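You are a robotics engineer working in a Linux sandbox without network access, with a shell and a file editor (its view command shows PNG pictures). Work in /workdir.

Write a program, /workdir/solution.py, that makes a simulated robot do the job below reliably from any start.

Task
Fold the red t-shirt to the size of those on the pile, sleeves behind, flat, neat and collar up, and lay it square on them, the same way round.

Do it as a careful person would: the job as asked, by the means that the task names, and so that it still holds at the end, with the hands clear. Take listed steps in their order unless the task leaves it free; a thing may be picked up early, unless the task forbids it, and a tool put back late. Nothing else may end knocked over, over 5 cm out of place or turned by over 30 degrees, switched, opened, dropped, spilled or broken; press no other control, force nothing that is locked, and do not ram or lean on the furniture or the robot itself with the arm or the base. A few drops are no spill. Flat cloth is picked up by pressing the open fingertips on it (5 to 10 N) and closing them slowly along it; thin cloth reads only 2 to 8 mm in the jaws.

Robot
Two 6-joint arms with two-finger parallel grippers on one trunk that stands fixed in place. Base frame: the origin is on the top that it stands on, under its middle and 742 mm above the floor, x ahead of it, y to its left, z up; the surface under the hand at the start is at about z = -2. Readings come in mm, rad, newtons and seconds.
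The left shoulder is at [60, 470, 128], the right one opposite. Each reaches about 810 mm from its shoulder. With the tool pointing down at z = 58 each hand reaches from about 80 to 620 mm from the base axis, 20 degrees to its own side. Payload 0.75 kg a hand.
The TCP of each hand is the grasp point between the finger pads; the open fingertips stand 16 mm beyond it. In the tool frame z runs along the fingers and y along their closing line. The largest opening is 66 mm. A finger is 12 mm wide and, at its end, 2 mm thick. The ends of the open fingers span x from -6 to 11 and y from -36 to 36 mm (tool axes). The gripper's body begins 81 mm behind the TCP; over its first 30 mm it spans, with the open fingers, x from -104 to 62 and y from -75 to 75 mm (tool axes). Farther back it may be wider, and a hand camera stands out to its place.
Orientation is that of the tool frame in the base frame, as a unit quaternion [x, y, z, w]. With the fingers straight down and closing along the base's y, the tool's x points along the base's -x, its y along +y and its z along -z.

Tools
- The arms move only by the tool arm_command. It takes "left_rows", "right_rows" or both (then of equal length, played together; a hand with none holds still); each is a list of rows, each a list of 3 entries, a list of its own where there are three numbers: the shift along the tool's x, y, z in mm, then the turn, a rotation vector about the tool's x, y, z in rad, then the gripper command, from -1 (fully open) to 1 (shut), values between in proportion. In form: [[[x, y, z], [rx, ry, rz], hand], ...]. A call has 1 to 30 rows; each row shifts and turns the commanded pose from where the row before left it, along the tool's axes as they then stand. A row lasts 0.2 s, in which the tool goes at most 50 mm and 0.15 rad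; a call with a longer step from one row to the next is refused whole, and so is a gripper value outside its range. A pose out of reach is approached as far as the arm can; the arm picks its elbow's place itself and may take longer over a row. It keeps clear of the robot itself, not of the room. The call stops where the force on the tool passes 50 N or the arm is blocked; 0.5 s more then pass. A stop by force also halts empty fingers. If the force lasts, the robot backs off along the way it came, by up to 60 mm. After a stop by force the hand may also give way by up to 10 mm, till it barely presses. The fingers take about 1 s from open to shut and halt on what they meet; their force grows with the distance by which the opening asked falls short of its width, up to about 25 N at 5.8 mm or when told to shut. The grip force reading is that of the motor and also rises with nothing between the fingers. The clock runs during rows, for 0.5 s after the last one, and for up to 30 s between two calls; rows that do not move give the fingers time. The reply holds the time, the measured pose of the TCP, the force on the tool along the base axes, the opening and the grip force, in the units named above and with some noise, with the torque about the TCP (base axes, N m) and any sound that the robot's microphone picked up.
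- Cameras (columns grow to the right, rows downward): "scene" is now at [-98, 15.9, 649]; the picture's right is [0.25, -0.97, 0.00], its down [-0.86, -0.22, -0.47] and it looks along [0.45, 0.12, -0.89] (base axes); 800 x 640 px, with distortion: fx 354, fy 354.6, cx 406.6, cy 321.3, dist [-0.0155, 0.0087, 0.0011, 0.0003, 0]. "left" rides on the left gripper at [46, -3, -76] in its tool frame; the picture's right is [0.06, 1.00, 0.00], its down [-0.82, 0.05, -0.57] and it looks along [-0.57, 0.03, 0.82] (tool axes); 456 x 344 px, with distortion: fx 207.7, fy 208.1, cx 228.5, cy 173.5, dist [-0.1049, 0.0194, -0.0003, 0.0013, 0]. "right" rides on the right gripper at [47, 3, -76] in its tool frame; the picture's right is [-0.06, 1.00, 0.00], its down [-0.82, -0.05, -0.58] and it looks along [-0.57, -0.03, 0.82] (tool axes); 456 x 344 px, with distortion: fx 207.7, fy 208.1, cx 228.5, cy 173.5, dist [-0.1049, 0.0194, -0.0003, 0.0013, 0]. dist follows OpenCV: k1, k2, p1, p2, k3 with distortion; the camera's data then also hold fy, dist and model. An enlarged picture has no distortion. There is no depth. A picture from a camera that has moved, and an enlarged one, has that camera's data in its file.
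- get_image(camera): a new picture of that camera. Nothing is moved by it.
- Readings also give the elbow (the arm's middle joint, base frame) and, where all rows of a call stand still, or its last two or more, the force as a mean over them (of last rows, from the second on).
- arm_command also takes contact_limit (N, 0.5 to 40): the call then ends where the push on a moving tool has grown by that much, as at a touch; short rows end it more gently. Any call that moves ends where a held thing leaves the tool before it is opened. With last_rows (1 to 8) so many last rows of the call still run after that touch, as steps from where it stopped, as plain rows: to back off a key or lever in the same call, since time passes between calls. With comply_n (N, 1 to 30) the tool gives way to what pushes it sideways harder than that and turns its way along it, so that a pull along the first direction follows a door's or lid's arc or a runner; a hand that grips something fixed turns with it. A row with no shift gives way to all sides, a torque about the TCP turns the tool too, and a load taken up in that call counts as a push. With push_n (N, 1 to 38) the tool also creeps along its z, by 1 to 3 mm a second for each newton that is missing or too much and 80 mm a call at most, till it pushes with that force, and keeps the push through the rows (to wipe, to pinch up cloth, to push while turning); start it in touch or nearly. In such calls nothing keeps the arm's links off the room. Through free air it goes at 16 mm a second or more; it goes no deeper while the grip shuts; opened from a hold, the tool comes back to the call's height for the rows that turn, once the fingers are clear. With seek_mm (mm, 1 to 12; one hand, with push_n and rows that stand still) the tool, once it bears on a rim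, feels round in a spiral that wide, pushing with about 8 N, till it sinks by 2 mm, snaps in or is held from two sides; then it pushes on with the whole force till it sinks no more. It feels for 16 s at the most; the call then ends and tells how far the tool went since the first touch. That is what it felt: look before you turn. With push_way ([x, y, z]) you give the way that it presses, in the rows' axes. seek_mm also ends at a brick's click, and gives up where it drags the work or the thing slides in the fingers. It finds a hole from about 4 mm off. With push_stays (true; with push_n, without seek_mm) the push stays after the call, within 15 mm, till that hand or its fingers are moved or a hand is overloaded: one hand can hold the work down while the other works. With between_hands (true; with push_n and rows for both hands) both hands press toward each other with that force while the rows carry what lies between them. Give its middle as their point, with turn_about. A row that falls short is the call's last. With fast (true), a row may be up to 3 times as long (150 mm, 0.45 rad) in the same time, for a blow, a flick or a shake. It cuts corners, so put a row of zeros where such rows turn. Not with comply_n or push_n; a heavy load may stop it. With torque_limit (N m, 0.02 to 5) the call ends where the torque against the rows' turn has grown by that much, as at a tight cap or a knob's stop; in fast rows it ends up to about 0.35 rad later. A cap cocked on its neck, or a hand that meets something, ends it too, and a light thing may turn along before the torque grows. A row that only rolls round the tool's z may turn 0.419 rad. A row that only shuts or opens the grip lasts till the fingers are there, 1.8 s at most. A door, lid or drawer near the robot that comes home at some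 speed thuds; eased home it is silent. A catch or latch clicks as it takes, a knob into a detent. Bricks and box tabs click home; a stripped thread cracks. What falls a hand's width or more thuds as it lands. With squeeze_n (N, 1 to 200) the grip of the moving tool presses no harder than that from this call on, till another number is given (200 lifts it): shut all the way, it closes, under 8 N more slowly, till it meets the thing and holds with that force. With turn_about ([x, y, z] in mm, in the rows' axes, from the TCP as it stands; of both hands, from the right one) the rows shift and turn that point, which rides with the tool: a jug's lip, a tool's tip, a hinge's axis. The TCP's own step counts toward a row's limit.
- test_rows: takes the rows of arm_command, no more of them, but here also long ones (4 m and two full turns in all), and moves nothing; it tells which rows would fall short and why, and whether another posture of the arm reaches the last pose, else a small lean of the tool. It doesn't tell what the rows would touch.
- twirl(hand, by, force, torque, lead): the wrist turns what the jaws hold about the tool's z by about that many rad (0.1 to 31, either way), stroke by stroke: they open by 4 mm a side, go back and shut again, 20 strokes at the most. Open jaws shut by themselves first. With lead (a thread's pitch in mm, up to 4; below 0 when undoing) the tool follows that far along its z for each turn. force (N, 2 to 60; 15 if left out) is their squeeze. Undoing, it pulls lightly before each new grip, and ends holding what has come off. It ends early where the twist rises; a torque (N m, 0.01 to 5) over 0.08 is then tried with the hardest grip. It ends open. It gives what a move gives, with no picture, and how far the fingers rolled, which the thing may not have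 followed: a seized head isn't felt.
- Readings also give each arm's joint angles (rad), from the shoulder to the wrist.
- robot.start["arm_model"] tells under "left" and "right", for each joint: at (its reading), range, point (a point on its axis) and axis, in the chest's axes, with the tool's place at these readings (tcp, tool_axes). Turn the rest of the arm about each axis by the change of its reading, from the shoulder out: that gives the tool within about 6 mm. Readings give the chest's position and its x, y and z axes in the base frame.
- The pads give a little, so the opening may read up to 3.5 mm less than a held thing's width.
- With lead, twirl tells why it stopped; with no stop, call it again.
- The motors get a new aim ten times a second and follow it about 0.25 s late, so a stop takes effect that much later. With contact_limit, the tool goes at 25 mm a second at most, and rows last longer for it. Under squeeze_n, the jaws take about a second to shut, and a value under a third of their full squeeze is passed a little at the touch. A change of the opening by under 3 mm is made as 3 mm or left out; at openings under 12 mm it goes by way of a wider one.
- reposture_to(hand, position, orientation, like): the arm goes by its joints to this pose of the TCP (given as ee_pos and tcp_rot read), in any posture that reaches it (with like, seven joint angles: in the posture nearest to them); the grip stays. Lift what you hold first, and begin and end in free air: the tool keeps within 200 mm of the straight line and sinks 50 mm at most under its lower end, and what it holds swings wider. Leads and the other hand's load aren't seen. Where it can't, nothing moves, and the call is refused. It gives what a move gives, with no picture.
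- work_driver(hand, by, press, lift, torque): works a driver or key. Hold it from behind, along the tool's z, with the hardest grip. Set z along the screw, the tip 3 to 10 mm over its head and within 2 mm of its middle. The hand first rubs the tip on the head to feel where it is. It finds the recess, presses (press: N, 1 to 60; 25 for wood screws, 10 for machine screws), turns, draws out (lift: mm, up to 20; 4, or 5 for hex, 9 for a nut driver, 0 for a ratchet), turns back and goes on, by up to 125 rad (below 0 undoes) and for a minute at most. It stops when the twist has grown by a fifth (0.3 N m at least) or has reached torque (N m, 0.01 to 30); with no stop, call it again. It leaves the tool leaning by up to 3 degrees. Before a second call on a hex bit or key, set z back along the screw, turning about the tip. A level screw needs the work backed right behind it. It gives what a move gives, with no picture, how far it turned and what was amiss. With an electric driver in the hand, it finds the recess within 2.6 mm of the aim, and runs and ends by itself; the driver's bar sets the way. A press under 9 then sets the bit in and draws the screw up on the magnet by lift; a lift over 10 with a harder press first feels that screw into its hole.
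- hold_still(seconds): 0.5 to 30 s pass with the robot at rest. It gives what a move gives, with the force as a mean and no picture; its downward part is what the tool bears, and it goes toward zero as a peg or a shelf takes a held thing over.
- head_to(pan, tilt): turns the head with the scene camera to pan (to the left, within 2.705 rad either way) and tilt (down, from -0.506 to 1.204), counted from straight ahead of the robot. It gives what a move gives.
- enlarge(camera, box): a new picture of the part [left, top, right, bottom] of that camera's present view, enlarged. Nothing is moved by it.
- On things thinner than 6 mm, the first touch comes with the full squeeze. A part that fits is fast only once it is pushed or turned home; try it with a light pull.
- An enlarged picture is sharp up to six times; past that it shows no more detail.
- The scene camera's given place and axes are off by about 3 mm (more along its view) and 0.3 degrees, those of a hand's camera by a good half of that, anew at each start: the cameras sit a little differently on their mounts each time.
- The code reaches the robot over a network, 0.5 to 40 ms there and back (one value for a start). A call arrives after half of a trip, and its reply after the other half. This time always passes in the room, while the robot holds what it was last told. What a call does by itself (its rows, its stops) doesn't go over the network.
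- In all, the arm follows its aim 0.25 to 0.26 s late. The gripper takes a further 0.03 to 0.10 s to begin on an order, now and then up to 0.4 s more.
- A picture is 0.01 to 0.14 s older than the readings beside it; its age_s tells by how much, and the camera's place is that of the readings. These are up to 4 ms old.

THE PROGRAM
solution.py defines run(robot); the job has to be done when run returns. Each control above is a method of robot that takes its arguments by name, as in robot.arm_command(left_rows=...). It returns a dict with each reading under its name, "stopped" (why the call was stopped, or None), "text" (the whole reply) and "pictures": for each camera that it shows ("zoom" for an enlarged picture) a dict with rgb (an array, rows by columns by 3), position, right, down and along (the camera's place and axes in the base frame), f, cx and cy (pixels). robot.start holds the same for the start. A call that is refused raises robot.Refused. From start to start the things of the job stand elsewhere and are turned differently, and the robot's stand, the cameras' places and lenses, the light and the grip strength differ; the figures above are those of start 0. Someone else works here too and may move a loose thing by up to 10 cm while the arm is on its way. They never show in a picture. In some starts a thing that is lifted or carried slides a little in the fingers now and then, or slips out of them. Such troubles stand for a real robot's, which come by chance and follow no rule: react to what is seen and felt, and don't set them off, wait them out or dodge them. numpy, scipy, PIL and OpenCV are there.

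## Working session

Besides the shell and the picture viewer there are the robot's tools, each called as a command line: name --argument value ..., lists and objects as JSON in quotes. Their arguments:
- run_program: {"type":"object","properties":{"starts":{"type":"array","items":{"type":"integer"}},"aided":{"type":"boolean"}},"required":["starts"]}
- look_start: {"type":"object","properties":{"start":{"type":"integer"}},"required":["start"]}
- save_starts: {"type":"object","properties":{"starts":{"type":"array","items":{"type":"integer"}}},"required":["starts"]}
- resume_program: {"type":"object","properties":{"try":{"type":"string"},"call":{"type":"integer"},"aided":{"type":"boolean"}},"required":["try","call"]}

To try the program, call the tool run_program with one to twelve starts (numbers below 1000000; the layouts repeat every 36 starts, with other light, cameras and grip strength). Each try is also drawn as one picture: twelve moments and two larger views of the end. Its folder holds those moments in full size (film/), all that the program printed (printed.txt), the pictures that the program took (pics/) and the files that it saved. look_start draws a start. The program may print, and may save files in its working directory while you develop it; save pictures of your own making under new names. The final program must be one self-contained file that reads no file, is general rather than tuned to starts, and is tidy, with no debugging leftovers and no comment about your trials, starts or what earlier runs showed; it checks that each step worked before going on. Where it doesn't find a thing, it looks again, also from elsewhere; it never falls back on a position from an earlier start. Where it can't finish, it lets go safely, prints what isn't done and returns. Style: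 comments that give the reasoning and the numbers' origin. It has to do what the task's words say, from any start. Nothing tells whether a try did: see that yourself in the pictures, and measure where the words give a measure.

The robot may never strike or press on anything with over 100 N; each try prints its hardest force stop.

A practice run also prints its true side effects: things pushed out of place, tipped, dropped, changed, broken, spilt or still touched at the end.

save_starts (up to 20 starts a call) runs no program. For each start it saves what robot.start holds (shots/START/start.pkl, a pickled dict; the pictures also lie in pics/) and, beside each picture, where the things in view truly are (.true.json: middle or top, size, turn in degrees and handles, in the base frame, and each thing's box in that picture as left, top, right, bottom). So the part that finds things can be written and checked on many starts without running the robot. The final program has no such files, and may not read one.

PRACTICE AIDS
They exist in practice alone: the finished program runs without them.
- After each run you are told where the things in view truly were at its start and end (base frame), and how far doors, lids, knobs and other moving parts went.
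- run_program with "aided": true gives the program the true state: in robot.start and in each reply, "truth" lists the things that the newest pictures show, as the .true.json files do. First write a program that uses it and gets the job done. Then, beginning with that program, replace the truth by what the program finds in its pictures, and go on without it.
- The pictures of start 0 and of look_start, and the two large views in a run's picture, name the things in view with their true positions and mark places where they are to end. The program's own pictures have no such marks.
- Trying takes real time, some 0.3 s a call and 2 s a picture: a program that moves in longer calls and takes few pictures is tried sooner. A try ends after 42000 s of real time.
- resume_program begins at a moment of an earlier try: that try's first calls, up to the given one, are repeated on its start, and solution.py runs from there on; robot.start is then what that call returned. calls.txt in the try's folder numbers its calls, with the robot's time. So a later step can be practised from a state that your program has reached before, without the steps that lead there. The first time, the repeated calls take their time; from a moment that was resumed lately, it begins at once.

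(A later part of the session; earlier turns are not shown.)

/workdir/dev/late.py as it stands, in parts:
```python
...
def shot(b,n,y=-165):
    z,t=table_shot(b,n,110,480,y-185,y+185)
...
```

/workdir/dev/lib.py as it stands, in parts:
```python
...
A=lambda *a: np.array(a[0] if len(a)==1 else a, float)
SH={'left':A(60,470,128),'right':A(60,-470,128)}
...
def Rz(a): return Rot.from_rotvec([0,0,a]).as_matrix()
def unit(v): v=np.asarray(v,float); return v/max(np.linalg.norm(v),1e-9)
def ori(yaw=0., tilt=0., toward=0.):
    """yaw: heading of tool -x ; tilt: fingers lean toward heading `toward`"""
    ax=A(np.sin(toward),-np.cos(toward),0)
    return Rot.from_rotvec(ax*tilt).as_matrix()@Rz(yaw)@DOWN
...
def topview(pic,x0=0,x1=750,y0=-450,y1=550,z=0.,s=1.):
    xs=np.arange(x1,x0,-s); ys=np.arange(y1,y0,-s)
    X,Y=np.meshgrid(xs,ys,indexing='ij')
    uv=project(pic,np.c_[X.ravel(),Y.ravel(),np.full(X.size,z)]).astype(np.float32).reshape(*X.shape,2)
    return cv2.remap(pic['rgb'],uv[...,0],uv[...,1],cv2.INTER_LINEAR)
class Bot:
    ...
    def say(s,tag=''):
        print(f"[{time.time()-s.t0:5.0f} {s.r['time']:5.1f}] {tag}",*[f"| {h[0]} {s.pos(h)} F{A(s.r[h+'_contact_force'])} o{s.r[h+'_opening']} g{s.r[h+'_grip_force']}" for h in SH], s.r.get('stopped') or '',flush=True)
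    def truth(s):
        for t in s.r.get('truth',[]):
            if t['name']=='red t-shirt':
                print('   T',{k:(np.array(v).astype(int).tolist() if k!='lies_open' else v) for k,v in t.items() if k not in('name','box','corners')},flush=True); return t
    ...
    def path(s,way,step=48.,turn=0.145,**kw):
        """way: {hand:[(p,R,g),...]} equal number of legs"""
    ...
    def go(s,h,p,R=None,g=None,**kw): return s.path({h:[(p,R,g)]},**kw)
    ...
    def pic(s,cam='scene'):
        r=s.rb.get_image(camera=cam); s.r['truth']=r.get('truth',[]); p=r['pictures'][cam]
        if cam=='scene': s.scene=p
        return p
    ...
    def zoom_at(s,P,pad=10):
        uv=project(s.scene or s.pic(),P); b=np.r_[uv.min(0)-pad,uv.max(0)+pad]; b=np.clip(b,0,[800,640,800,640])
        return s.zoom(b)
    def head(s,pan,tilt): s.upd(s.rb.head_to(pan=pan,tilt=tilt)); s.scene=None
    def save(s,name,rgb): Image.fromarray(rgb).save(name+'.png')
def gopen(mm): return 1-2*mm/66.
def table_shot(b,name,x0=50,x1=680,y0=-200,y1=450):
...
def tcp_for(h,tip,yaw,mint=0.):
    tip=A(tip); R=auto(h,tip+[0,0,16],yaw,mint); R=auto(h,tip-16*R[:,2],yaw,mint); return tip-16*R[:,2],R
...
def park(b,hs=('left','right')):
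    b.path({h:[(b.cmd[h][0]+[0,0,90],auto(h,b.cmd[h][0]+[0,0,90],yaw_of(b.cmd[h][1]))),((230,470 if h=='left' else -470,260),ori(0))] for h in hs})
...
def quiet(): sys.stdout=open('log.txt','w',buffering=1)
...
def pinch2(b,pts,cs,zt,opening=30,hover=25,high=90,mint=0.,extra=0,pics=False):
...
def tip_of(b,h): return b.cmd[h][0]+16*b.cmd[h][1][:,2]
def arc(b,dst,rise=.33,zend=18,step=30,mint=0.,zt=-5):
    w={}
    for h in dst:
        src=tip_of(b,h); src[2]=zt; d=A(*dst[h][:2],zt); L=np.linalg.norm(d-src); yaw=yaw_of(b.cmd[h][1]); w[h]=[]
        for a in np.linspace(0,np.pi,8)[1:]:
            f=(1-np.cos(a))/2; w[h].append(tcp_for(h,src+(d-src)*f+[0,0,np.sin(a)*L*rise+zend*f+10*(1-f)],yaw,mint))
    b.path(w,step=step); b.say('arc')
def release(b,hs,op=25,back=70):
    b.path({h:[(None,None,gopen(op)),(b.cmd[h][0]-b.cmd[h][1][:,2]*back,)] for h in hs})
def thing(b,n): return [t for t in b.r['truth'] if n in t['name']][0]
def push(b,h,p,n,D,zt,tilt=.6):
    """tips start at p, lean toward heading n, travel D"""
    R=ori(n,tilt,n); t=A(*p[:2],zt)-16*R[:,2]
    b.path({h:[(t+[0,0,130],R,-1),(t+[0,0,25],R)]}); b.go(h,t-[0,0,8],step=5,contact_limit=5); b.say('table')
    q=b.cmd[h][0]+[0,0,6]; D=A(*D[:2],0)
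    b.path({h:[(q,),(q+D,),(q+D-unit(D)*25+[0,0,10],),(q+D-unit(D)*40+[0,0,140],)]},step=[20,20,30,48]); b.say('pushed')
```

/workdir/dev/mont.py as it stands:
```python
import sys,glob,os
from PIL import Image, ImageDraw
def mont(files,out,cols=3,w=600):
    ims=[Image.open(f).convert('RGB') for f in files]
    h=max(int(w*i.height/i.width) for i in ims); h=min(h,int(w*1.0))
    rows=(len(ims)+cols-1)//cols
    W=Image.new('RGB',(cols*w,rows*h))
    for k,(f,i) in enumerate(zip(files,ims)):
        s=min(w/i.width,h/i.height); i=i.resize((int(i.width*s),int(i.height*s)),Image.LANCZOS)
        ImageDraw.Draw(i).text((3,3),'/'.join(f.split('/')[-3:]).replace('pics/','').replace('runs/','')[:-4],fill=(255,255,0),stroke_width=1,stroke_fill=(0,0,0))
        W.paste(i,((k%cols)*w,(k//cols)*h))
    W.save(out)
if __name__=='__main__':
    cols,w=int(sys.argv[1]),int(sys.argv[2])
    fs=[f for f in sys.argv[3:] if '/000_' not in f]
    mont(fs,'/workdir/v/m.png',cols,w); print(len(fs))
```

```bash
cd /workdir; cat runs/023_start8/log.txt | cut -c1-190; python dev/mont.py 4 380 runs/023_start8/t0.png $(ls runs/023_start8/pics/*[tf]t.png runs/023_start8/pics/*right.png| sort -u | tail -2) $(ls runs/023_start8/pics/*zoom.png | tail -5 | head -3) runs/023_start8/t[23].png; tail -32 runs/023_start8/calls.txt | tr '\n' ';'
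```

```text
[   17 105.1] stop | l [569.7 171.3  21.6] F[-0.9  1.1  3.5] o33.8 g0.1 | r [562.4  37.4  17. ] F[-0.9 -1.7  1.4] o33.8 g0.0 stopped in row 9 (left hand): the force on the tool changed by as
[   24 105.9] stop | l [569.7 171.3  21.8] F[-0.4  0.5  2.3] o33.8 g0.2 | r [562.1  37.3  17. ] F[3.2 1.9 1.1] o33.8 g0.2 stopped in row 2 (right hand): the force on the tool changed by as m
[   47 108.5] shut | l [571.6 165.6  21.8] F[-0.9 -0.5  7.8] o3.1 g21.1 | r [559.3  43.5  17.3] F[-6.4 -4.1  5.8] o2.6 g20.9 
[   86 113.1] arc | l [210.7 171.5  36.2] F[ 2.  -1.3  3.9] o3.1 g20.2 | r [203.9  42.8  42.6] F[0.4 1.  2.8] o2.4 g20.5 
   T {'centre': [270, 110, 9], 'top_z': 48, 'own_corners': [[198, 144, 41], [165, 74, 27], [248, 145, 14], [268, 68, 6]], 'lies_open': 0.27, 'neck': [165, 122, -4]}
[  163 130.5] table | l [227.3 470.7 254.7] F[-2.2 -1.3 -3.5] o25.2 g0.0 | r [ 320.  -491.2   11.7] F[ 0.3 -1.3  4.8] o65.3 g0.1 
[  174 134.4] pushed | l [227.3 470.7 254.7] F[-2.1 -1.2 -3.7] o25.2 g0.2 | r [ 287.  -304.9  147.9] F[ 0.1  0.6 -2.3] o65.5 g0.1 
   T {'centre': [270, 110, 9], 'top_z': 48, 'own_corners': [[198, 144, 41], [165, 74, 27], [248, 145, 14], [268, 68, 6]], 'lies_open': 0.27, 'neck': [165, 122, -4]}
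[ 174.5 -220.    35. ] [ 387.5 -185.    35. ] 0.16286383752163003
[  204 141.9] stop | l [176.5 171.9  25.4] F[-0.5 -1.4  2.6] o54.2 g0.4 | r [169.4  41.9  28.5] F[ 1.   0.6 -1.5] o54.2 g0.6 stopped in row 7 (left hand): the force on the tool changed by as
[  229 143.5] stop | l [176.2 172.   25.5] F[1.1 0.3 2.2] o54.2 g0.2 | r [170.1  44.1  26.3] F[0.6 0.7 0.5] o54.2 g0.1 stopped in row 5 (right hand): the force on the tool changed by as much
[  275 147.1] shut | l [178.5 169.3  22.5] F[ 0.2 -0.9  2.1] o0.0 g12.3 | r [170.6  45.3  24.7] F[0.2 1.3 4.3] o2.6 g20.7 
   T {'centre': [263, 103, 9], 'top_z': 55, 'own_corners': [[177, 139, 28], [163, 66, 46], [246, 141, 14], [256, 62, 6]], 'lies_open': 0.27, 'neck': [159, 125, -4]}
[  309 150.6] up | l [253.1 178.2 299.8] F[-1.1  0.1 -2.8] o0.0 g11.5 | r [260.4  42.3 304.3] F[-3.4 -6.8 -4.8] o2.6 g20.8 
   T {'centre': [261, 93, 72], 'top_z': 301, 'own_corners': [[179, 41, 96], [249, 69, 298], [250, 135, 23], [250, 58, 8]], 'lies_open': 0.22, 'neck': [158, 125, -4]}
[  332 153.2] over | l [ 166.1 -150.5  298.2] F[-1.5 10.1 -4.6] o0.0 g12.3 | r [ 194.9 -285.2  304.1] F[1.1 1.1 2.2] o2.6 g20.6 
   T {'centre': [213, -152, 86], 'top_z': 300, 'own_corners': [[251, -121, 103], [181, -256, 284], [225, -79, 26], [163, -128, 30]], 'lies_open': 0.29, 'neck': [161, -25, -4]}
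[  372 156.5] laid | l [ 347.6 -133.2   74.3] F[-1.3  2.9  1.4] o0.0 g11.8 | r [ 364.3 -253.2   68.6] F[0.  1.2 2.4] o2.6 g20.9 
   T {'centre': [236, -159, 36], 'top_z': 87, 'own_corners': [[265, -155, 75], [363, -230, 63], [223, -78, 22], [162, -127, 25]], 'lies_open': 0.34, 'neck': [162, -21, -4]}
   T {'centre': [232, -160, 36], 'top_z': 89, 'own_corners': [[261, -159, 77], [374, -216, 50], [223, -77, 22], [161, -126, 24]], 'lies_open': 0.35, 'neck': [162, -21, -4]}
8
55 102.8 s arm_command;56 105.1 s arm_command;57 105.9 s arm_command;58 108.5 s arm_command;59 113.1 s arm_command;60 119.8 s arm_command;61 123.3 s arm_command;62 124.5 s head_to;63 124.5 s get_image;64 124.5 s enlarge;65 128.6 s arm_command;66 130.5 s arm_command;67 134.4 s arm_command;68 136.6 s arm_command;69 136.6 s enlarge;70 140.1 s arm_command;71 140.1 s get_image;72 140.1 s get_image;73 141.9 s arm_command;74 143.5 s arm_command;75 147.1 s arm_command;76 148.5 s arm_command;77 148.5 s enlarge;78 150.6 s arm_command;79 150.6 s enlarge;80 153.2 s arm_command;81 153.2 s enlarge;82 156.5 s arm_command;83 156.5 s enlarge;84 158.6 s arm_command;85 162.5 s arm_command;86 162.5 s enlarge;
```

View /workdir/v/m.png

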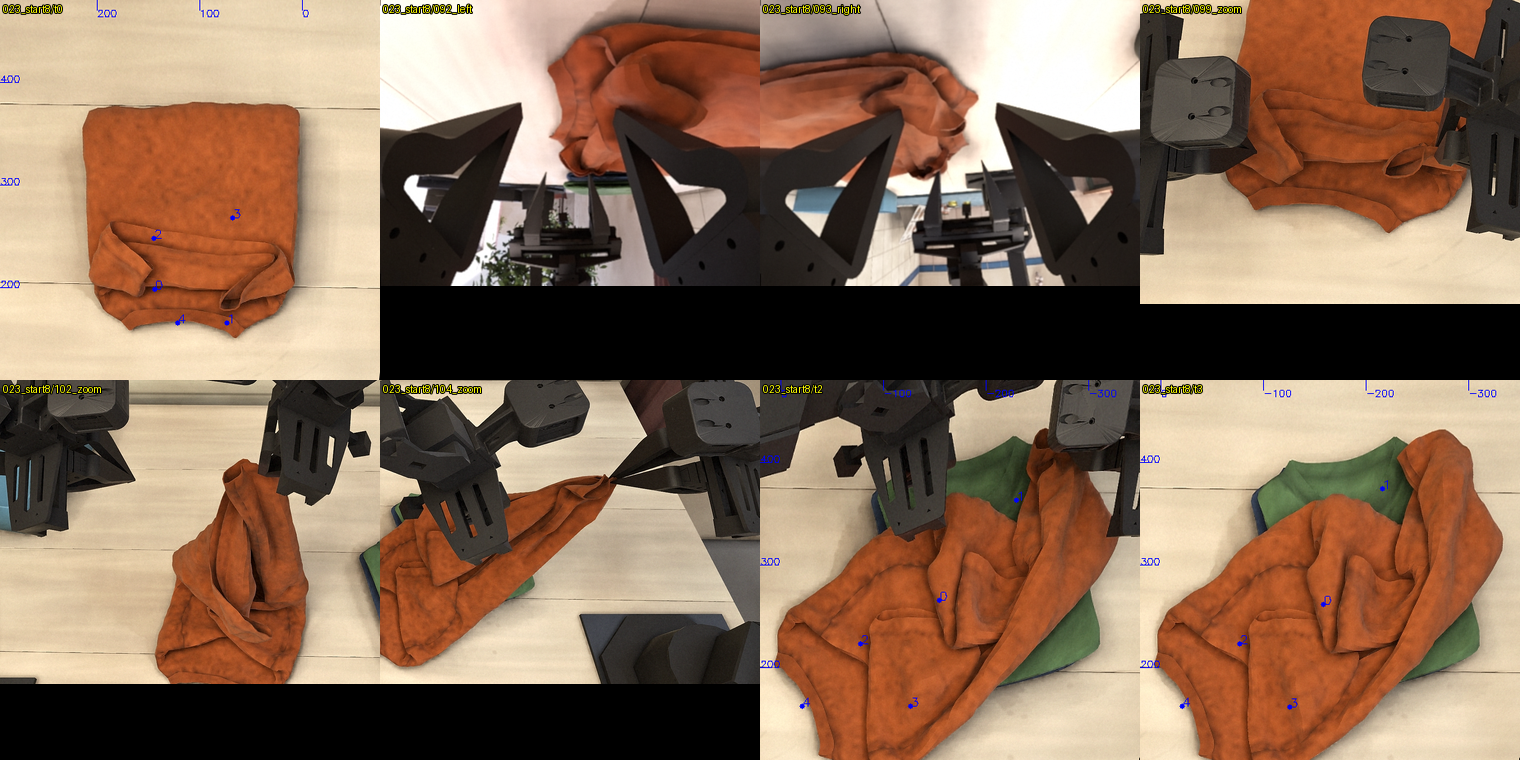

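```bash
cd /workdir
cat >> dev/late.py <<'E'
def side_R(sg,a,e,pitch=0.):
    """sg=+1 left hand; a = heading of collar direction; tool +x toward the fold end; pitch>0 = collar end up"""
    u=Rz(a)@A(1,0,0); v=Rz(a)@A(0,1,0); z=-sg*v*np.cos(e)-A(0,0,np.sin(e)); up=-sg*v*np.sin(e)+A(0,0,np.cos(e))
    x=-u*np.cos(pitch)-up*np.sin(pitch); return np.c_[x,np.cross(z,x),z],up
def sides(b,ms,step,e,**kw):
    """ms: (mid of tips, half width, heading, pitch, grip)"""
    w={}
    for h,sg in(('left',1),('right',-1)):
        w[h]=[]
        for p,W,a,pitch,g in ms:
            R,up=side_R(sg,a,e,pitch); w[h].append((A(p)+Rz(a)@A(0,sg*W,0)-16*R[:,2],R,g))
    return b.path(w,step=step,**kw)
def pile_pose(b):
    g=thing(b,'green'); C=A(g['corners']); zp=g['top_z']; C=C[np.argsort(C[:,0])]; near=C[:2].mean(0); far=C[2:].mean(0); u=unit((far-near)*[1,1,0]); near[2]=far[2]=zp; return near,far,u,np.arctan2(u[1],u[0])
def scoop(b,m,half,a=0.,e=.6,depth=28):
    dv,dz=35*np.sin(e),35*np.cos(e); m=A(m[0],m[1],zt+dz); W=half+18-dv
    sides(b,[(m+[0,0,90],W+30,a,0,-1),(m+[0,0,20],W,a,0,-1)],48,e); b.say('side')
    left=list(SH)
    for it in range(6):
        r=b.path({h:[(b.cmd[h][0]*[1,1,0]+[0,0,zt+dz-12],)] for h in left},step=5,contact_limit=5); b.say('stop')
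        if not r['stopped']: break
        left=[h for h in left if h+' hand' not in r['stopped']]
        if not left: break
    v=Rz(a)@A(0,1,0)
    b.path({h:[(b.cmd[h][0]-sg*v*(18+depth),)] for h,sg in(('left',1),('right',-1))},step=8); b.say('in'); b.pic('left'); b.pic('right')
    b.path({h:[(None,None,1)] for h in SH},squeeze_n=24); b.say('shut')
    return m,W-18-depth
E
cat > solution.py <<'E'
import sys; sys.path.insert(0,'/workdir/dev')
from late import *
def run(robot):
    quiet(); b=Bot(robot); zt=-5
    o=A(147,113,zt); u=A(1,-.012,0); v=A(.012,1,0); P=lambda a,c,z=0: o+a*u+c*v+[0,0,z]
    pinch2(b,{'left':P(20,70),'right':P(18,-70)},{'left':0,'right':0},zt,opening=34,hover=40,mint=.45,extra=1,pics=True)
    arc(b,{'left':P(408,70),'right':P(408,-70)},zend=22,rise=.36,mint=.45); shot(b,'t0',110)
    b.path({h:[(None,None,gopen(22)),(b.cmd[h][0]+u*22+[0,0,4],),(b.cmd[h][0]+u*22-b.cmd[h][1][:,2]*70,)] for h in SH},step=[20,15,40])
    park(b); b.head(0,0.95); table_shot(b,'t1',300,640,-60,280)
    c0=A(298,-366,0); D=A(-30,200,0); d=unit(D)
    push(b,'right',c0-d*115,np.radians(112),D+d*25,zt); b.go('right',(200,-500,260),ori(1.)); shot(b,'t2',-165)
    near,far,pu,pa=pile_pose(b); e=.6
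    m,W=scoop(b,P(360,0),92,e=e); b.zoom_at([(350,250,0),(350,-30,0),(620,110,60)])
    sides(b,[(m+[0,0,60],W,0,.2,1)],20,e); b.say('lift'); b.zoom_at([(350,250,0),(350,-30,0),(620,110,120)]); b.truth()
    sides(b,[(m+[-50,0,200],W,0,.7,1)],30,e); b.say('lift'); b.zoom_at([(350,250,0),(350,-30,0),(560,110,260)]); b.truth()
    end=far-pu*78+[0,0,30]
    sides(b,[(end-pu*75+[0,0,150],W,pa,.7,1),(end-pu*75+[0,0,95],W,pa,.7,1),(end-pu*25+[0,0,45],W,pa,.6,1),(end+[0,0,8],W,pa,.3,1),(end,W,pa,0,1)],[35,25,20,20,20],e); b.say('laid'); shot(b,'t3')
    sides(b,[(end,W,pa,0,gopen(50)),(end+[0,0,5],W+65,pa,0,gopen(50)),(end+[0,0,80],W+100,pa,0,gopen(50))],[20,15,40],e)
    b.path({h:[((230,470*sg,260),ori(-sg*1.))] for h,sg in(('left',1),('right',-1))}); shot(b,'t4')
E
```

```text
(no output)
```

resume_program --try "022_start8" --call 54 --aided true

```text
start 8: the program ran to its end; ended at 158 s after 36 calls; force stops 0; side effects: yd pile was pushed out of place; yd pile was pushed out of place; picture: runs/024_start8/film.png
truly, at the start (base frame, mm): red t-shirt middle [311.0, 8.0, 20.0], its own corners (two of the hem, then the upper outer ends) [[321.0, 24.0, -4.0], [258.0, 3.0, -4.0], [218.0, -12.0, 0.0], [397.0, 57.0, -4.0]], the middle of its top edge [198.0, 31.0, -4.0], 24% lying open; folded green t-shirt middle [306.0, -364.0, 24.0]; folded blue t-shirt middle [309.0, -356.0, 5.0]
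truly, at the end (base frame, mm): red t-shirt middle [250.0, -215.0, 55.0], its own corners (two of the hem, then the upper outer ends) [[346.0, -151.0, 61.0], [351.0, -194.0, 49.0], [244.0, -172.0, 50.0], [256.0, -215.0, 51.0]], the middle of its top edge [283.0, -270.0, 87.0], 25% lying open; folded green t-shirt middle [288.0, -190.0, 23.0]; folded blue t-shirt middle [293.0, -183.0, 4.0]; blue washing tub middle [558.0, 510.0, 30.0], turned -11.0 degrees
```

```bash
cd /workdir; R=runs/024_start8; cat $R/log.txt | cut -c1-190; python dev/mont.py 5 330 $R/t0.png $R/t1.png $(ls $R/pics/*[tf]t.png $R/pics/*right.png| sort -u | tail -2) $(ls $R/pics/*zoom.png | tail -5 | head -3) $R/t[34].png; tail -36 $R/calls.txt | tr '\n' ';' | sed 's/arm_command/a/g'
```

```text
[   22 104.7] stop | l [172.8 186.8  21. ] F[-0.5 -1.   1. ] o33.8 g0.3 | r [166.6  29.7  15.5] F[-0.9 -1.6 -1.7] o33.8 g0.0 stopped in row 9 (left hand): the force on the tool changed by as
[   38 106.2] stop | l [172.7 186.7  21.1] F[-0.2  0.4  0.9] o33.8 g0.0 | r [167.7  34.1  14.8] F[1.1 1.7 1.7] o33.8 g0.0 stopped in row 5 (right hand): the force on the tool changed by as m
[   62 108.8] shut | l [177.6 182.9  20.6] F[ 2.5  1.  10. ] o0.0 g25.4 | r [173.1  35.   14.1] F[2.2 1.2 4.6] o1.9 g20.6 
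[   98 113.5] arc | l [549.6 174.5  34.6] F[-5.6  3.5  0.3] o0.0 g26.1 | r [546.3  27.4  29.8] F[-8.1 -8.6  0.5] o1.9 g20.0 
   T {'centre': [456, 102, 10], 'top_z': 61, 'own_corners': [[560, 145, 10], [558, 86, 11], [468, 135, -1], [466, 92, 3]], 'lies_open': 0.3, 'neck': [474, 34, 24]}
   T {'centre': [456, 102, 10], 'top_z': 59, 'own_corners': [[560, 145, 10], [560, 84, 12], [468, 135, -1], [466, 92, 3]], 'lies_open': 0.3, 'neck': [473, 34, 25]}
[  139 126.3] table | l [236.7 468.8 259. ] F[-1.5 -0.5 -1.9] o21.9 g0.1 | r [ 317.6 -489.8   11.2] F[0.  0.6 3. ] o66.0 g0.1 stopped in row 7 (right hand): the force on the tool changed by 
[  150 130.3] pushed | l [236.7 468.9 259. ] F[-0.2 -0.2 -0.5] o21.9 g0.0 | r [ 285.7 -305.7  152.7] F[-0.2  1.  -3.1] o66.0 g0.0 
   T {'centre': [456, 102, 10], 'top_z': 59, 'own_corners': [[560, 145, 10], [560, 84, 12], [468, 135, -1], [466, 92, 3]], 'lies_open': 0.3, 'neck': [473, 34, 25]}
[  158 136.1] side | l [509.2 206.2  57.4] F[0.  0.7 1.3] o65.6 g0.0 | r [502.8  -2.5  55.3] F[-7.1 -4.   1.5] o66.0 g0.0 
[  174 137.9] stop | l [511.9 204.7  38.9] F[-0.8  0.2  3.5] o64.9 g0.0 | r [505.2  -0.6  35.4] F[-1.4 -0.9  0. ] o66.0 g0.3 stopped in row 7 (left hand): the force on the tool changed by as
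[  190 139.4] stop | l [511.8 204.6  39.1] F[-0.4 -0.1  2. ] o65.3 g0.1 | r [506.2   0.4  31.6] F[-2.1 -1.8  1.7] o65.6 g0.1 stopped in row 5 (right hand): the force on the tool changed by a
[  206 141.1] in | l [508.5 161.9  40.8] F[-5.3  2.5  0.7] o65.6 g0.1 | r [506.5  44.6  35.2] F[-8.1 -6.3  1.9] o66.0 g0.1 
[  240 144.2] shut | l [510.7 161.5  41.1] F[-2.8  2.   1.8] o5.4 g20.2 | r [507.3  44.5  34.3] F[-0.9 -1.8  0.7] o9.4 g21.5 
[  258 145.5] lift | l [509.3 162.3  79.8] F[ 1.8  0.  -4.3] o5.4 g19.5 | r [504.2  44.   73.9] F[ 1.1  1.2 -3.2] o9.4 g21.6 
   T {'centre': [460, 99, 37], 'top_z': 93, 'own_corners': [[563, 124, 59], [560, 91, 42], [474, 132, 29], [471, 92, 31]], 'lies_open': 0.22, 'neck': [470, 40, 76]}
[  278 147.0] lift | l [461.6 164.5 222.3] F[ 1.3 -0.4 -4.1] o5.3 g19.6 | r [460.3  44.6 216.4] F[ 1.1  0.3 -3.1] o9.2 g21.8 
   T {'centre': [438, 92, 157], 'top_z': 251, 'own_corners': [[507, 112, 221], [513, 102, 202], [434, 128, 169], [434, 86, 162]], 'lies_open': 0.17, 'neck': [431, 30, 201]}
[  359 152.6] laid | l [ 289.7 -140.3   80.9] F[ 0.2 -0.2  2. ] o5.3 g19.2 | r [ 307.2 -252.3   80.1] F[-0.6 -0.7  1.6] o9.2 g22.0 
   T {'centre': [251, -215, 57], 'top_z': 99, 'own_corners': [[348, -163, 59], [350, -197, 46], [244, -171, 50], [256, -213, 48]], 'lies_open': 0.23, 'neck': [277, -256, 97]}
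   T {'centre': [250, -215, 55], 'top_z': 98, 'own_corners': [[346, -151, 61], [351, -194, 49], [244, -172, 50], [256, -215, 51]], 'lies_open': 0.25, 'neck': [283, -270, 87]}
9
55 102.4 s a;56 102.4 s get_image;57 102.4 s get_image;58 104.7 s a;59 106.2 s a;60 108.8 s a;61 113.5 s a;62 113.5 s get_image;63 113.6 s enlarge;64 115.7 s a;65 119.3 s a;66 120.5 s head_to;67 120.5 s get_image;68 120.5 s enlarge;69 124.5 s a;70 126.3 s a;71 130.3 s a;72 132.4 s a;73 132.4 s enlarge;74 136.1 s a;75 137.9 s a;76 139.4 s a;77 141.1 s a;78 141.1 s get_image;79 141.1 s get_image;80 144.2 s a;81 144.2 s enlarge;82 145.5 s a;83 145.5 s enlarge;84 147.0 s a;85 147.0 s enlarge;86 152.6 s a;87 152.6 s enlarge;88 155.6 s a;89 158.3 s a;90 158.4 s enlarge;
```

View /workdir/v/m.png

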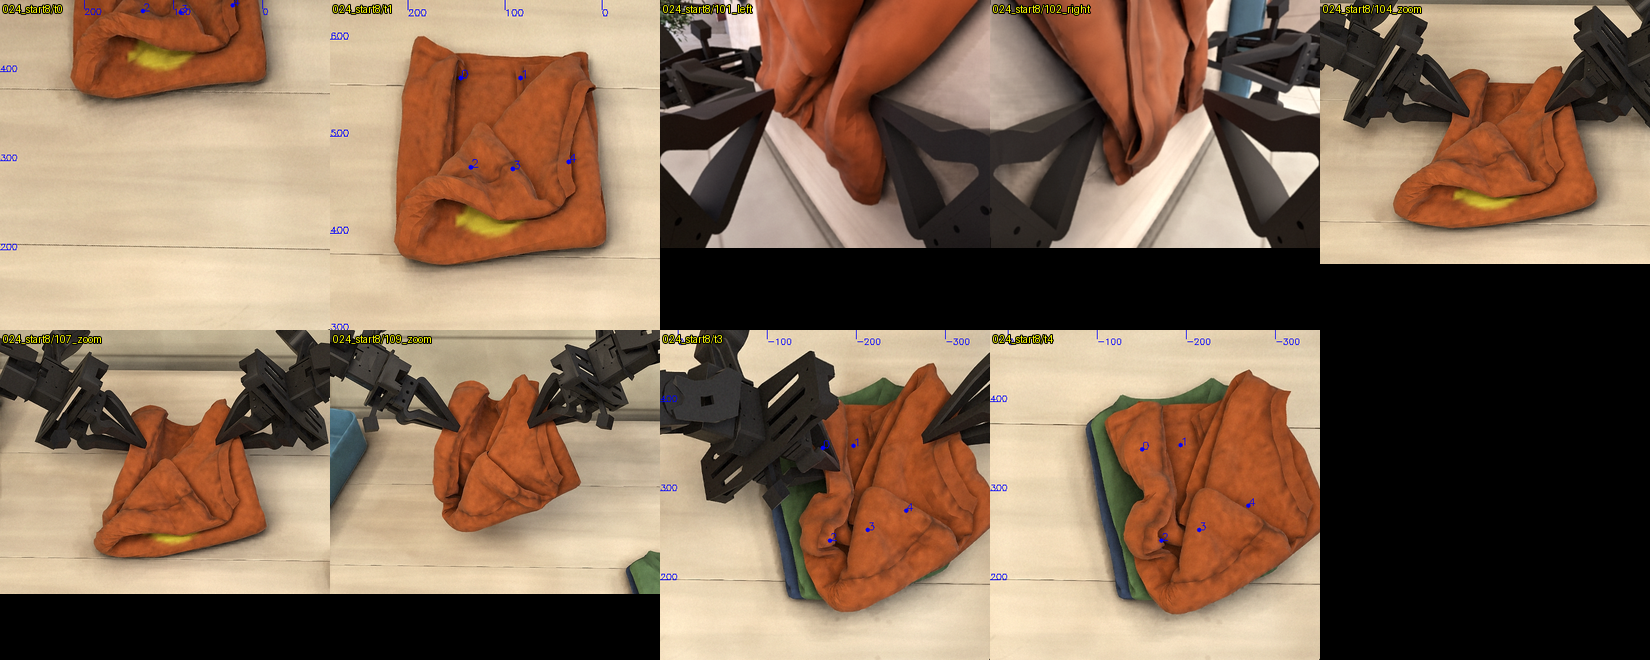

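```bash
cd /workdir && R=runs/024_start8
ls $R/pics/*left.png $R/pics/*right.png; python dev/mont.py 2 600 $R/pics/071_left.png $R/pics/072_right.png
```

```text
runs/024_start8/pics/074_left.png
runs/024_start8/pics/075_right.png
runs/024_start8/pics/101_left.png
runs/024_start8/pics/102_right.pngTraceback (most recent call last):
  File "/workdir/dev/mont.py", line 16, in <module>
    mont(fs,'/workdir/v/m.png',cols,w); print(len(fs))
    ~~~~^^^^^^^^^^^^^^^^^^^^^^^^^^^^^^
  File "/workdir/dev/mont.py", line 4, in mont
    ims=[Image.open(f).convert('RGB') for f in files]
         ~~~~~~~~~~^^^
    fp = builtins.open(filename, "rb")
FileNotFoundError: [Errno 2] No such file or directory: 'runs/024_start8/pics/071_left.png'
```

View /workdir/v/m.png

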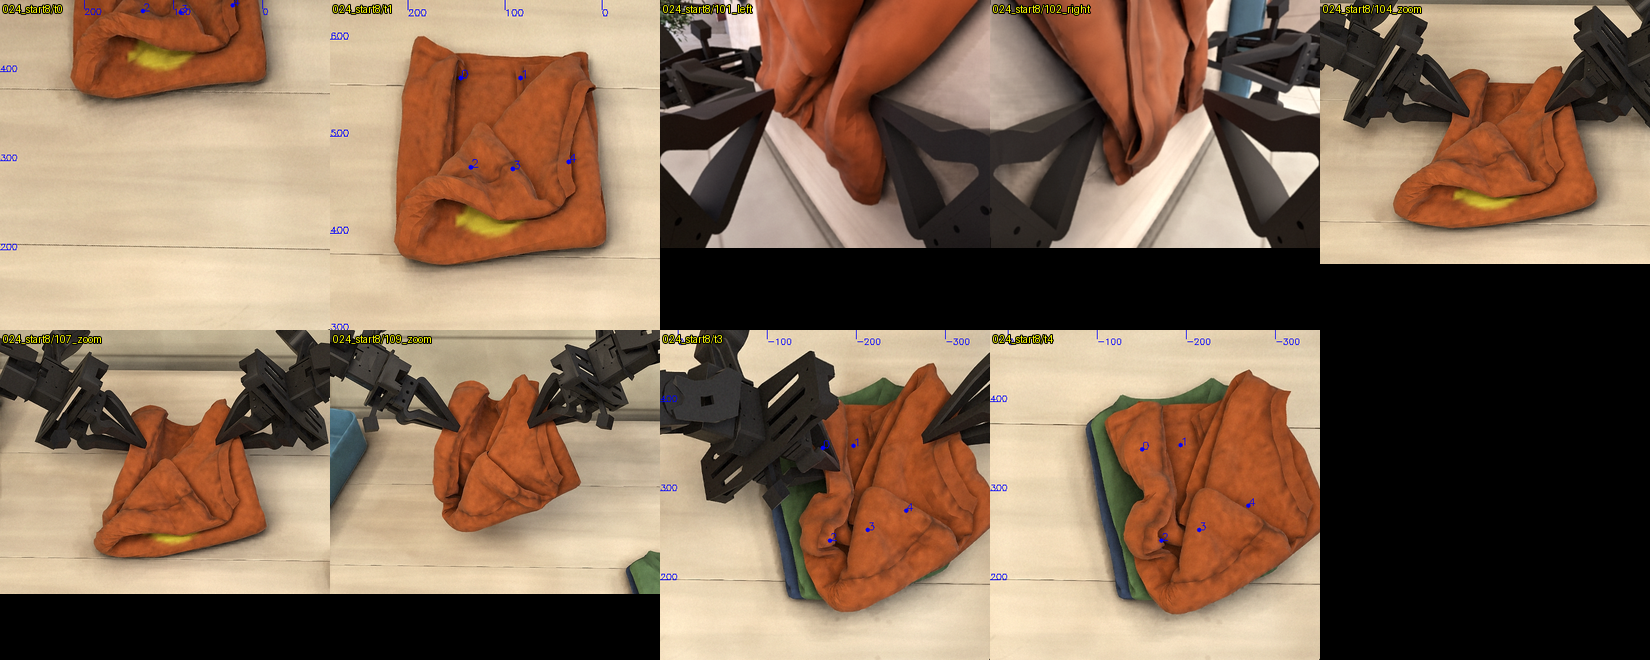

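```bash
cd /workdir && cat runs/024_start8/pics/074_left.json; echo; cat > dev/hv.py <<'E'
import sys; sys.path.insert(0,'/workdir/dev')
from lib import *
def load(f):
    j=json.load(open(f[:-4]+'.json')); j=j.get('camera',j) if isinstance(j.get('camera'),dict) else j
    p={k:(A(v) if isinstance(v,list) else v) for k,v in j.items()}; p['rgb']=np.array(Image.open(f).convert('RGB')); return p
if __name__=='__main__':
    outs=[]
    for hp,sp,c in [('024_start8/pics/074_left','022_start8/t3',(170,180)),('024_start8/pics/075_right','022_start8/t3',(165,43)),('022_start8/pics/071_left','022_start8/t3',(567,164)),('022_start8/pics/072_right','022_start8/t3',(567,52))]:
        p=load('/workdir/runs/'+hp+'.png'); z,_=pickle.load(open('/workdir/runs/'+sp+'.pkl','rb'))
        k=dict(x0=c[0]-70,x1=c[0]+70,y0=c[1]-70,y1=c[1]+70,s=.4)
        a=topview(p,z=-2,**k).copy(); s=topview(z,z=-3,**k); m=(s[...,0].astype(int)>1.5*s[...,1]).astype(np.uint8)
        cv2.drawContours(a,cv2.findContours(m,0,1)[0],-1,(0,0,255),1); cv2.circle(a,(175,175),3,(0,255,0),-1); outs.append(a)
    Image.fromarray(np.hstack(outs)).save('/workdir/v/m.png')
E
python dev/hv.py
```

```text
{"position": [168.8, 263.8, 100.8], "right": [0.9985, 0.052, -0.0157], "down": [0.039, -0.4861, 0.8731], "along": [0.0378, -0.8724, -0.4875], "f": 207.7, "cx": 228.5, "cy": 173.5, "fy": 208.1, "dist": [-0.1049, 0.0194, -0.0003, 0.0013, 0], "model": "radial", "age_s": 0.047}
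```

View /workdir/v/m.png

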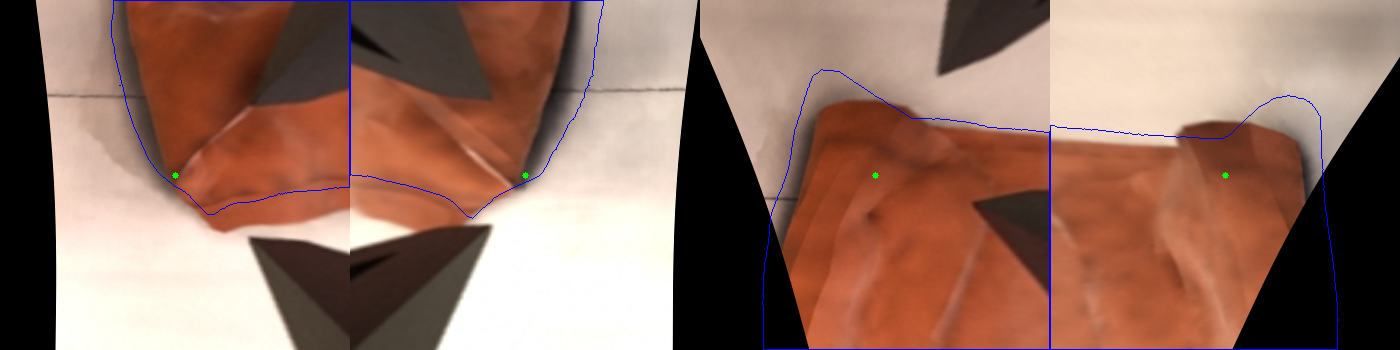

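```bash
cd /workdir && python - <<'E'
s=open('dev/late.py').read()
s=s.replace("b.path({h:[(b.cmd[h][0]-sg*v*(18+depth),)]","b.path({h:[(b.cmd[h][0]-[0,0,6],),(b.cmd[h][0]-sg*v*(18+depth)-[0,0,9],)]")
open('dev/late.py','w').write(s)
s=open('solution.py').read()
s=s.replace("{'left':P(20,70),'right':P(18,-70)},{'left':0,'right':0},zt,opening=34,hover=40,mint=.45,extra=1","{'left':P(2,44),'right':P(1,-42)},{'left':0,'right':0},zt,opening=30,hover=40,mint=.6,extra=1")
s=s.replace("{'left':P(408,70),'right':P(408,-70)},zend=22,rise=.36,mint=.45); shot(b,'t0',110)","{'left':P(422,44),'right':P(422,-42)},zend=22,rise=.36,mint=.6); table_shot(b,'t0',300,640,-60,280)")
s=s.replace("m,W=scoop(b,P(360,0),92,e=e);","m,W=scoop(b,P(360,0),92,e=e,depth=18); W+=5;")
open('solution.py','w').write(s)
E
```

```text
(no output)
```

resume_program --try "022_start8" --call 54 --aided true

```text
start 8: the program ran to its end; ended at 160 s after 36 calls; force stops 0; side effects: yd pile was pushed out of place; yd pile was pushed out of place; picture: runs/025_start8/film.png
truly, at the start (base frame, mm): red t-shirt middle [311.0, 8.0, 20.0], its own corners (two of the hem, then the upper outer ends) [[321.0, 24.0, -4.0], [258.0, 3.0, -4.0], [218.0, -12.0, 0.0], [397.0, 57.0, -4.0]], the middle of its top edge [198.0, 31.0, -4.0], 24% lying open; folded green t-shirt middle [306.0, -364.0, 24.0]; folded blue t-shirt middle [309.0, -356.0, 5.0]
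truly, at the end (base frame, mm): red t-shirt middle [251.0, -202.0, 54.0], its own corners (two of the hem, then the upper outer ends) [[345.0, -153.0, 47.0], [349.0, -214.0, 46.0], [198.0, -188.0, 39.0], [230.0, -233.0, 44.0]], the middle of its top edge [344.0, -177.0, 45.0], 24% lying open; folded green t-shirt middle [283.0, -190.0, 24.0]; folded blue t-shirt middle [288.0, -183.0, 4.0]; blue washing tub middle [558.0, 510.0, 30.0], turned -11.0 degrees
```

```bash
cd /workdir; R=runs/025_start8; cat $R/log.txt | cut -c1-160 | grep -v stop; python dev/mont.py 5 330 $R/t0.png $R/t1.png $(ls $R/pics/*[tf]t.png $R/pics/*right.png| sort -u | tail -2) $(ls $R/pics/*zoom.png | tail -5 | head -3) $R/t[34].png; tail -36 $R/calls.txt | tr '\n' ';' | sed 's/arm_command/a/g'
```

```text
[   48 109.1] shut | l [158.8 159.2  18.4] F[0.6 1.3 9.8] o1.7 g20.2 | r [154.6  62.2  16.6] F[1.  0.4 5.5] o0.0 g17.9 
[   86 114.1] arc | l [565.5 158.   32. ] F[-7.7  9.4  0.1] o1.4 g19.2 | r [577.4  37.3  31.4] F[ -6.3 -13.    2.9] o0.0 g17.6 
   T {'centre': [454, 111, 11], 'top_z': 47, 'own_corners': [[564, 144, -1], [557, 84, 9], [382, 135, 18], [419, 81, 4]], 'lies_open': 0.29, 'neck': [568, 114, 
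   T {'centre': [452, 111, 11], 'top_z': 41, 'own_corners': [[563, 142, 2], [557, 84, 9], [378, 135, 16], [418, 80, 4]], 'lies_open': 0.3, 'neck': [565, 116, 3]
[  133 130.8] pushed | l [237.9 469.5 257.7] F[-0.3 -1.  -1. ] o22.3 g0.0 | r [ 288.5 -303.9  152.9] F[-0.7 -0.6 -1.7] o66.0 g0.1 
   T {'centre': [452, 111, 11], 'top_z': 41, 'own_corners': [[563, 142, 2], [557, 84, 9], [378, 135, 16], [418, 80, 4]], 'lies_open': 0.3, 'neck': [565, 116, 3]
[  141 136.6] side | l [511.2 203.9  59.5] F[1.2 0.7 2.8] o65.6 g0.0 | r [504.6   0.6  55.6] F[-6.5 -4.8  1.1] o66.0 g0.1 
[  178 142.0] in | l [518.  172.7  40. ] F[-4.3  3.8  6.6] o64.9 g0.0 | r [518.   28.5  32.4] F[-6.4 -8.9  4.5] o65.8 g0.0 
[  222 145.4] shut | l [515.1 168.4  35. ] F[-3.   1.6  1.2] o6.6 g22.9 | r [506.5  39.   25.9] F[-3.  -1.2  1.2] o6.1 g21.0 
[  247 146.8] lift | l [508.8 170.5  80.9] F[-0.2 -2.3 -3.7] o6.6 g23.3 | r [501.9  35.4  75. ] F[ 0.4  1.4 -3.6] o6.1 g20.2 
   T {'centre': [458, 105, 37], 'top_z': 87, 'own_corners': [[562, 122, 49], [555, 70, 46], [400, 135, 8], [441, 79, 10]], 'lies_open': 0.23, 'neck': [557, 101,
[  273 148.3] lift | l [459.2 172.4 223.7] F[ 1.2 -3.1 -3.6] o6.5 g23.0 | r [454.2  38.9 218.5] F[ 1.7  4.6 -3.3] o6.0 g20.7 
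   T {'centre': [440, 107, 159], 'top_z': 253, 'own_corners': [[508, 112, 214], [507, 79, 204], [427, 134, 96], [438, 86, 138]], 'lies_open': 0.15, 'neck': [504
[  362 153.9] laid | l [ 281.8 -127.5   83.4] F[-0.1  0.9  1.2] o6.5 g22.3 | r [ 309.5 -262.3   79. ] F[-2.2 -0.8  0.7] o6.0 g20.4 
   T {'centre': [251, -203, 55], 'top_z': 88, 'own_corners': [[344, -158, 53], [349, -215, 50], [198, -189, 39], [230, -233, 43]], 'lies_open': 0.23, 'neck': [3
   T {'centre': [251, -202, 54], 'top_z': 90, 'own_corners': [[345, -153, 47], [349, -214, 46], [198, -188, 39], [230, -233, 44]], 'lies_open': 0.24, 'neck': [3
9
55 102.5 s a;56 102.6 s get_image;57 102.6 s get_image;58 104.9 s a;59 106.3 s a;60 109.1 s a;61 114.1 s a;62 114.2 s get_image;63 114.2 s enlarge;64 116.0 s a;65 119.8 s a;66 120.9 s head_to;67 120.9 s get_image;68 121.0 s enlarge;69 125.0 s a;70 126.9 s a;71 130.8 s a;72 132.9 s a;73 132.9 s enlarge;74 136.6 s a;75 138.6 s a;76 140.3 s a;77 142.0 s a;78 142.0 s get_image;79 142.0 s get_image;80 145.4 s a;81 145.5 s enlarge;82 146.8 s a;83 146.8 s enlarge;84 148.3 s a;85 148.3 s enlarge;86 153.9 s a;87 153.9 s enlarge;88 157.1 s a;89 159.9 s a;90 159.9 s enlarge;
```

View /workdir/v/m.png

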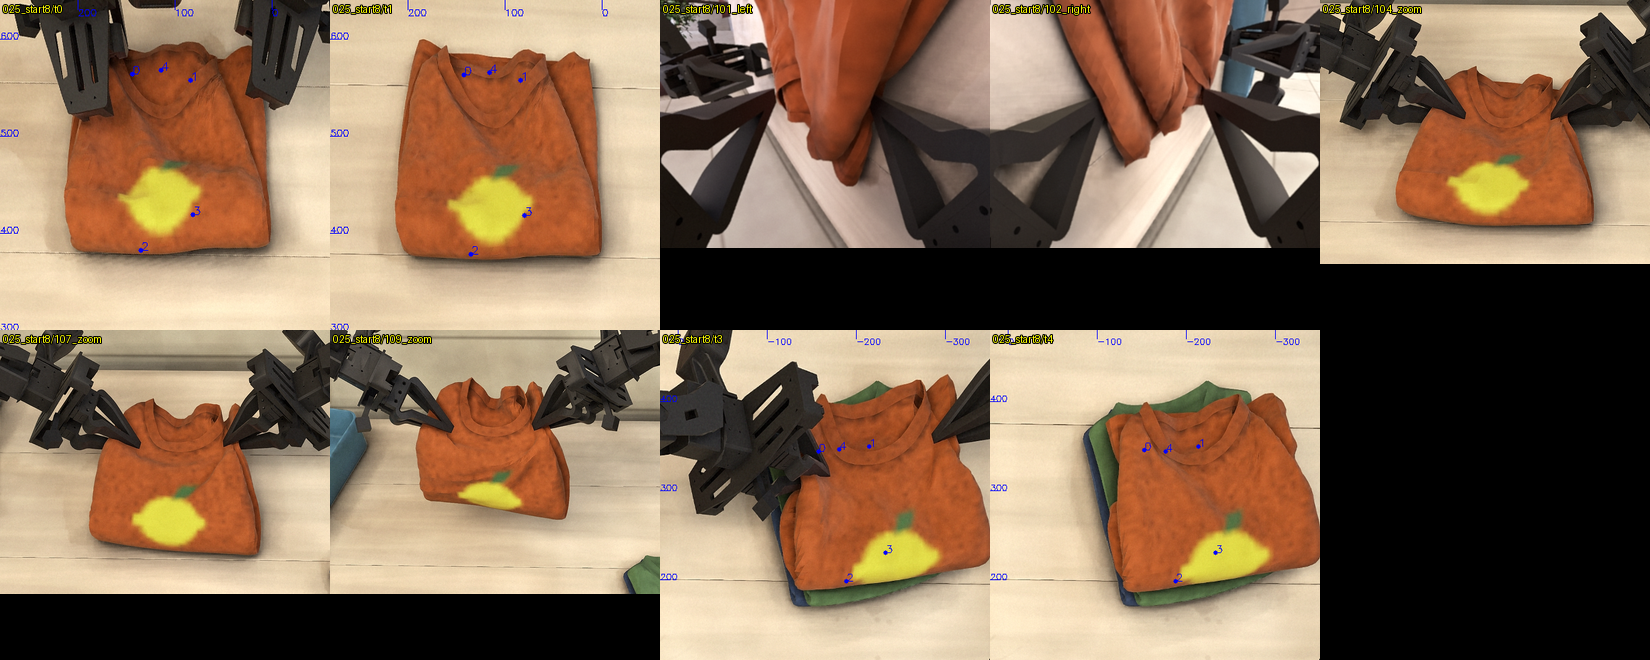

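```bash
cd /workdir
cat >> dev/late.py <<'E'
def flip(b,pts,mint=.5,opening=46,s_in=5,e_in=22):
    near,far,u,pa=pile_pose(b); s=far-u*s_in; e=near+u*e_in
    pinch2(b,pts,{'left':0,'right':0},zt,opening=opening,hover=45,extra=2,mint=mint)
    m=(tip_of(b,'left')+tip_of(b,'right'))/2; W=np.linalg.norm(tip_of(b,'left')-tip_of(b,'right'))/2+2
    def both(ms,step):
        b.path({h:[tcp_for(h,A(p)+Rz(a)@A(0,sg*W,0),a-sg*np.pi/2,mint) for p,a in ms] for h,sg in(('left',1),('right',-1))},step=step)
    top=A(m[0]-90,m[1],0)
    both([(m+(top-m)*f+[0,0,z],0) for f,z in((.3,100),(1,220),(1,290))],35); b.say('up'); b.zoom_at([(265,270,320),(265,-60,320),(265,110,0)]); b.truth()
    both([(s+[0,0,250],pa)],35); b.say('over'); b.zoom_at([s+(0,170,300),s+(0,-170,300),s+(0,0,-40)]); b.truth()
    L=205
    both([(s+[0,0,L],pa)]+[(s+(e-s)*(a+np.sin(a*np.pi/2))/2+[0,0,18+(L-28)*(1-a+np.cos(a*np.pi/2))/2],pa) for a in np.linspace(0,1,7)[1:]],25); b.say('laid')
    release(b,['left','right'],op=36); park(b); shot(b,'t6')
E
cat > solution.py <<'E'
import sys; sys.path.insert(0,'/workdir/dev')
from late import *
def shot0(b,n):
    z,t=table_shot(b,n,100,620,-170,390); return z,A(t['own_corners'])
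def away(b,h): b.go(h,(260,400 if h=='left' else -260,200),ori(-.8 if h=='left' else .8))
def outline(z,h):
    tv=topview(z,100,620,-170,390,z=h); m=(tv[...,0].astype(int)>1.5*tv[...,1]).astype(np.uint8); c=max(cv2.findContours(m,0,1)[0],key=len)[:,0]; return np.c_[620-c[:,1],390-c[:,0]].astype(float)
def run(robot):
    quiet(); b=Bot(robot); zt=-5
    o=A(147,113,zt); u=A(1,-.012,0); v=A(.012,1,0); P=lambda a,c,z=0: o+a*u+c*v+[0,0,z]
    H=np.pi/2
    for h,s in(('right',-1),('left',1)):
        pinch2(b,{h:P(408,152*s)},{h:H},zt,high=70)
        arc(b,{h:P(404,-5*s)},zend=10 if s<0 else 18); release(b,[h]); away(b,h)
    z,oc=shot0(b,'t1')
    for h,s,i in(('right',-1,2),('left',1,3)):
        pinch2(b,{h:oc[i]+u*10+v*s*2},{h:np.radians(70*s)},zt,high=70)
        arc(b,{h:P(112,-42*s)},zend=18,rise=.38); release(b,[h]); away(b,h); z,oc=shot0(b,'t%d'%i)
    c=outline(z,5); k=c[c[:,0]>540]; ym=(k[:,1].max()+k[:,1].min())/2; xm=k[abs(k[:,1]-ym)<8,0].mean(); print('hem',xm,ym)
    pinch2(b,{'left':(xm-8,ym)},{'left':np.radians(15)},zt,pics=True,opening=36,hover=40,extra=2)
    arc(b,{'left':P(50,0)},zend=20,rise=.36); h='left'
    b.path({h:[(None,None,gopen(22)),(b.cmd[h][0]-u*25+[0,0,2],),(b.cmd[h][0]-u*25-b.cmd[h][1][:,2]*70,)]},step=[20,15,40]); away(b,h); z,oc=shot0(b,'t4')
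    c=outline(z,20); k=c[c[:,0]>c[:,0].max()-60]; y0,y1=k[:,1].min()+24,k[:,1].max()-24
    pts={h:(k[abs(k[:,1]-y)<6,0].mean()-12,y) for h,y in(('left',y1),('right',y0))}; print(pts)
    b.head(0,0.95); c0=A(298,-366,0); D=A(-30,200,0); d=unit(D)
    push(b,'right',c0-d*115,np.radians(112),D+d*25,zt); b.go('right',(200,-500,260),ori(1.)); shot(b,'t5',-165)
    flip(b,pts)
E
```

```text
(no output)
```

resume_program --try "012_start8" --call 24 --aided true

```text
start 8: the program ran to its end; ended at 155 s after 56 calls; force stops 0; side effects: yd pile was pushed out of place; yd pile was pushed out of place; picture: runs/026_start8/film.png
truly, at the start (base frame, mm): red t-shirt middle [311.0, 8.0, 20.0], its own corners (two of the hem, then the upper outer ends) [[321.0, 24.0, -4.0], [258.0, 3.0, -4.0], [218.0, -12.0, 0.0], [397.0, 57.0, -4.0]], the middle of its top edge [198.0, 31.0, -4.0], 24% lying open; folded green t-shirt middle [306.0, -364.0, 24.0]; folded blue t-shirt middle [309.0, -356.0, 5.0]
truly, at the end (base frame, mm): red t-shirt middle [275.0, -112.0, 55.0], its own corners (two of the hem, then the upper outer ends) [[212.0, -110.0, 31.0], [287.0, -128.0, 37.0], [306.0, -50.0, 51.0], [290.0, -126.0, 39.0]], the middle of its top edge [369.0, -66.0, 14.0], 19% lying open; folded green t-shirt middle [275.0, -183.0, 23.0]; folded blue t-shirt middle [279.0, -176.0, 4.0]; blue washing tub middle [558.0, 510.0, 30.0], turned -11.0 degrees
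```

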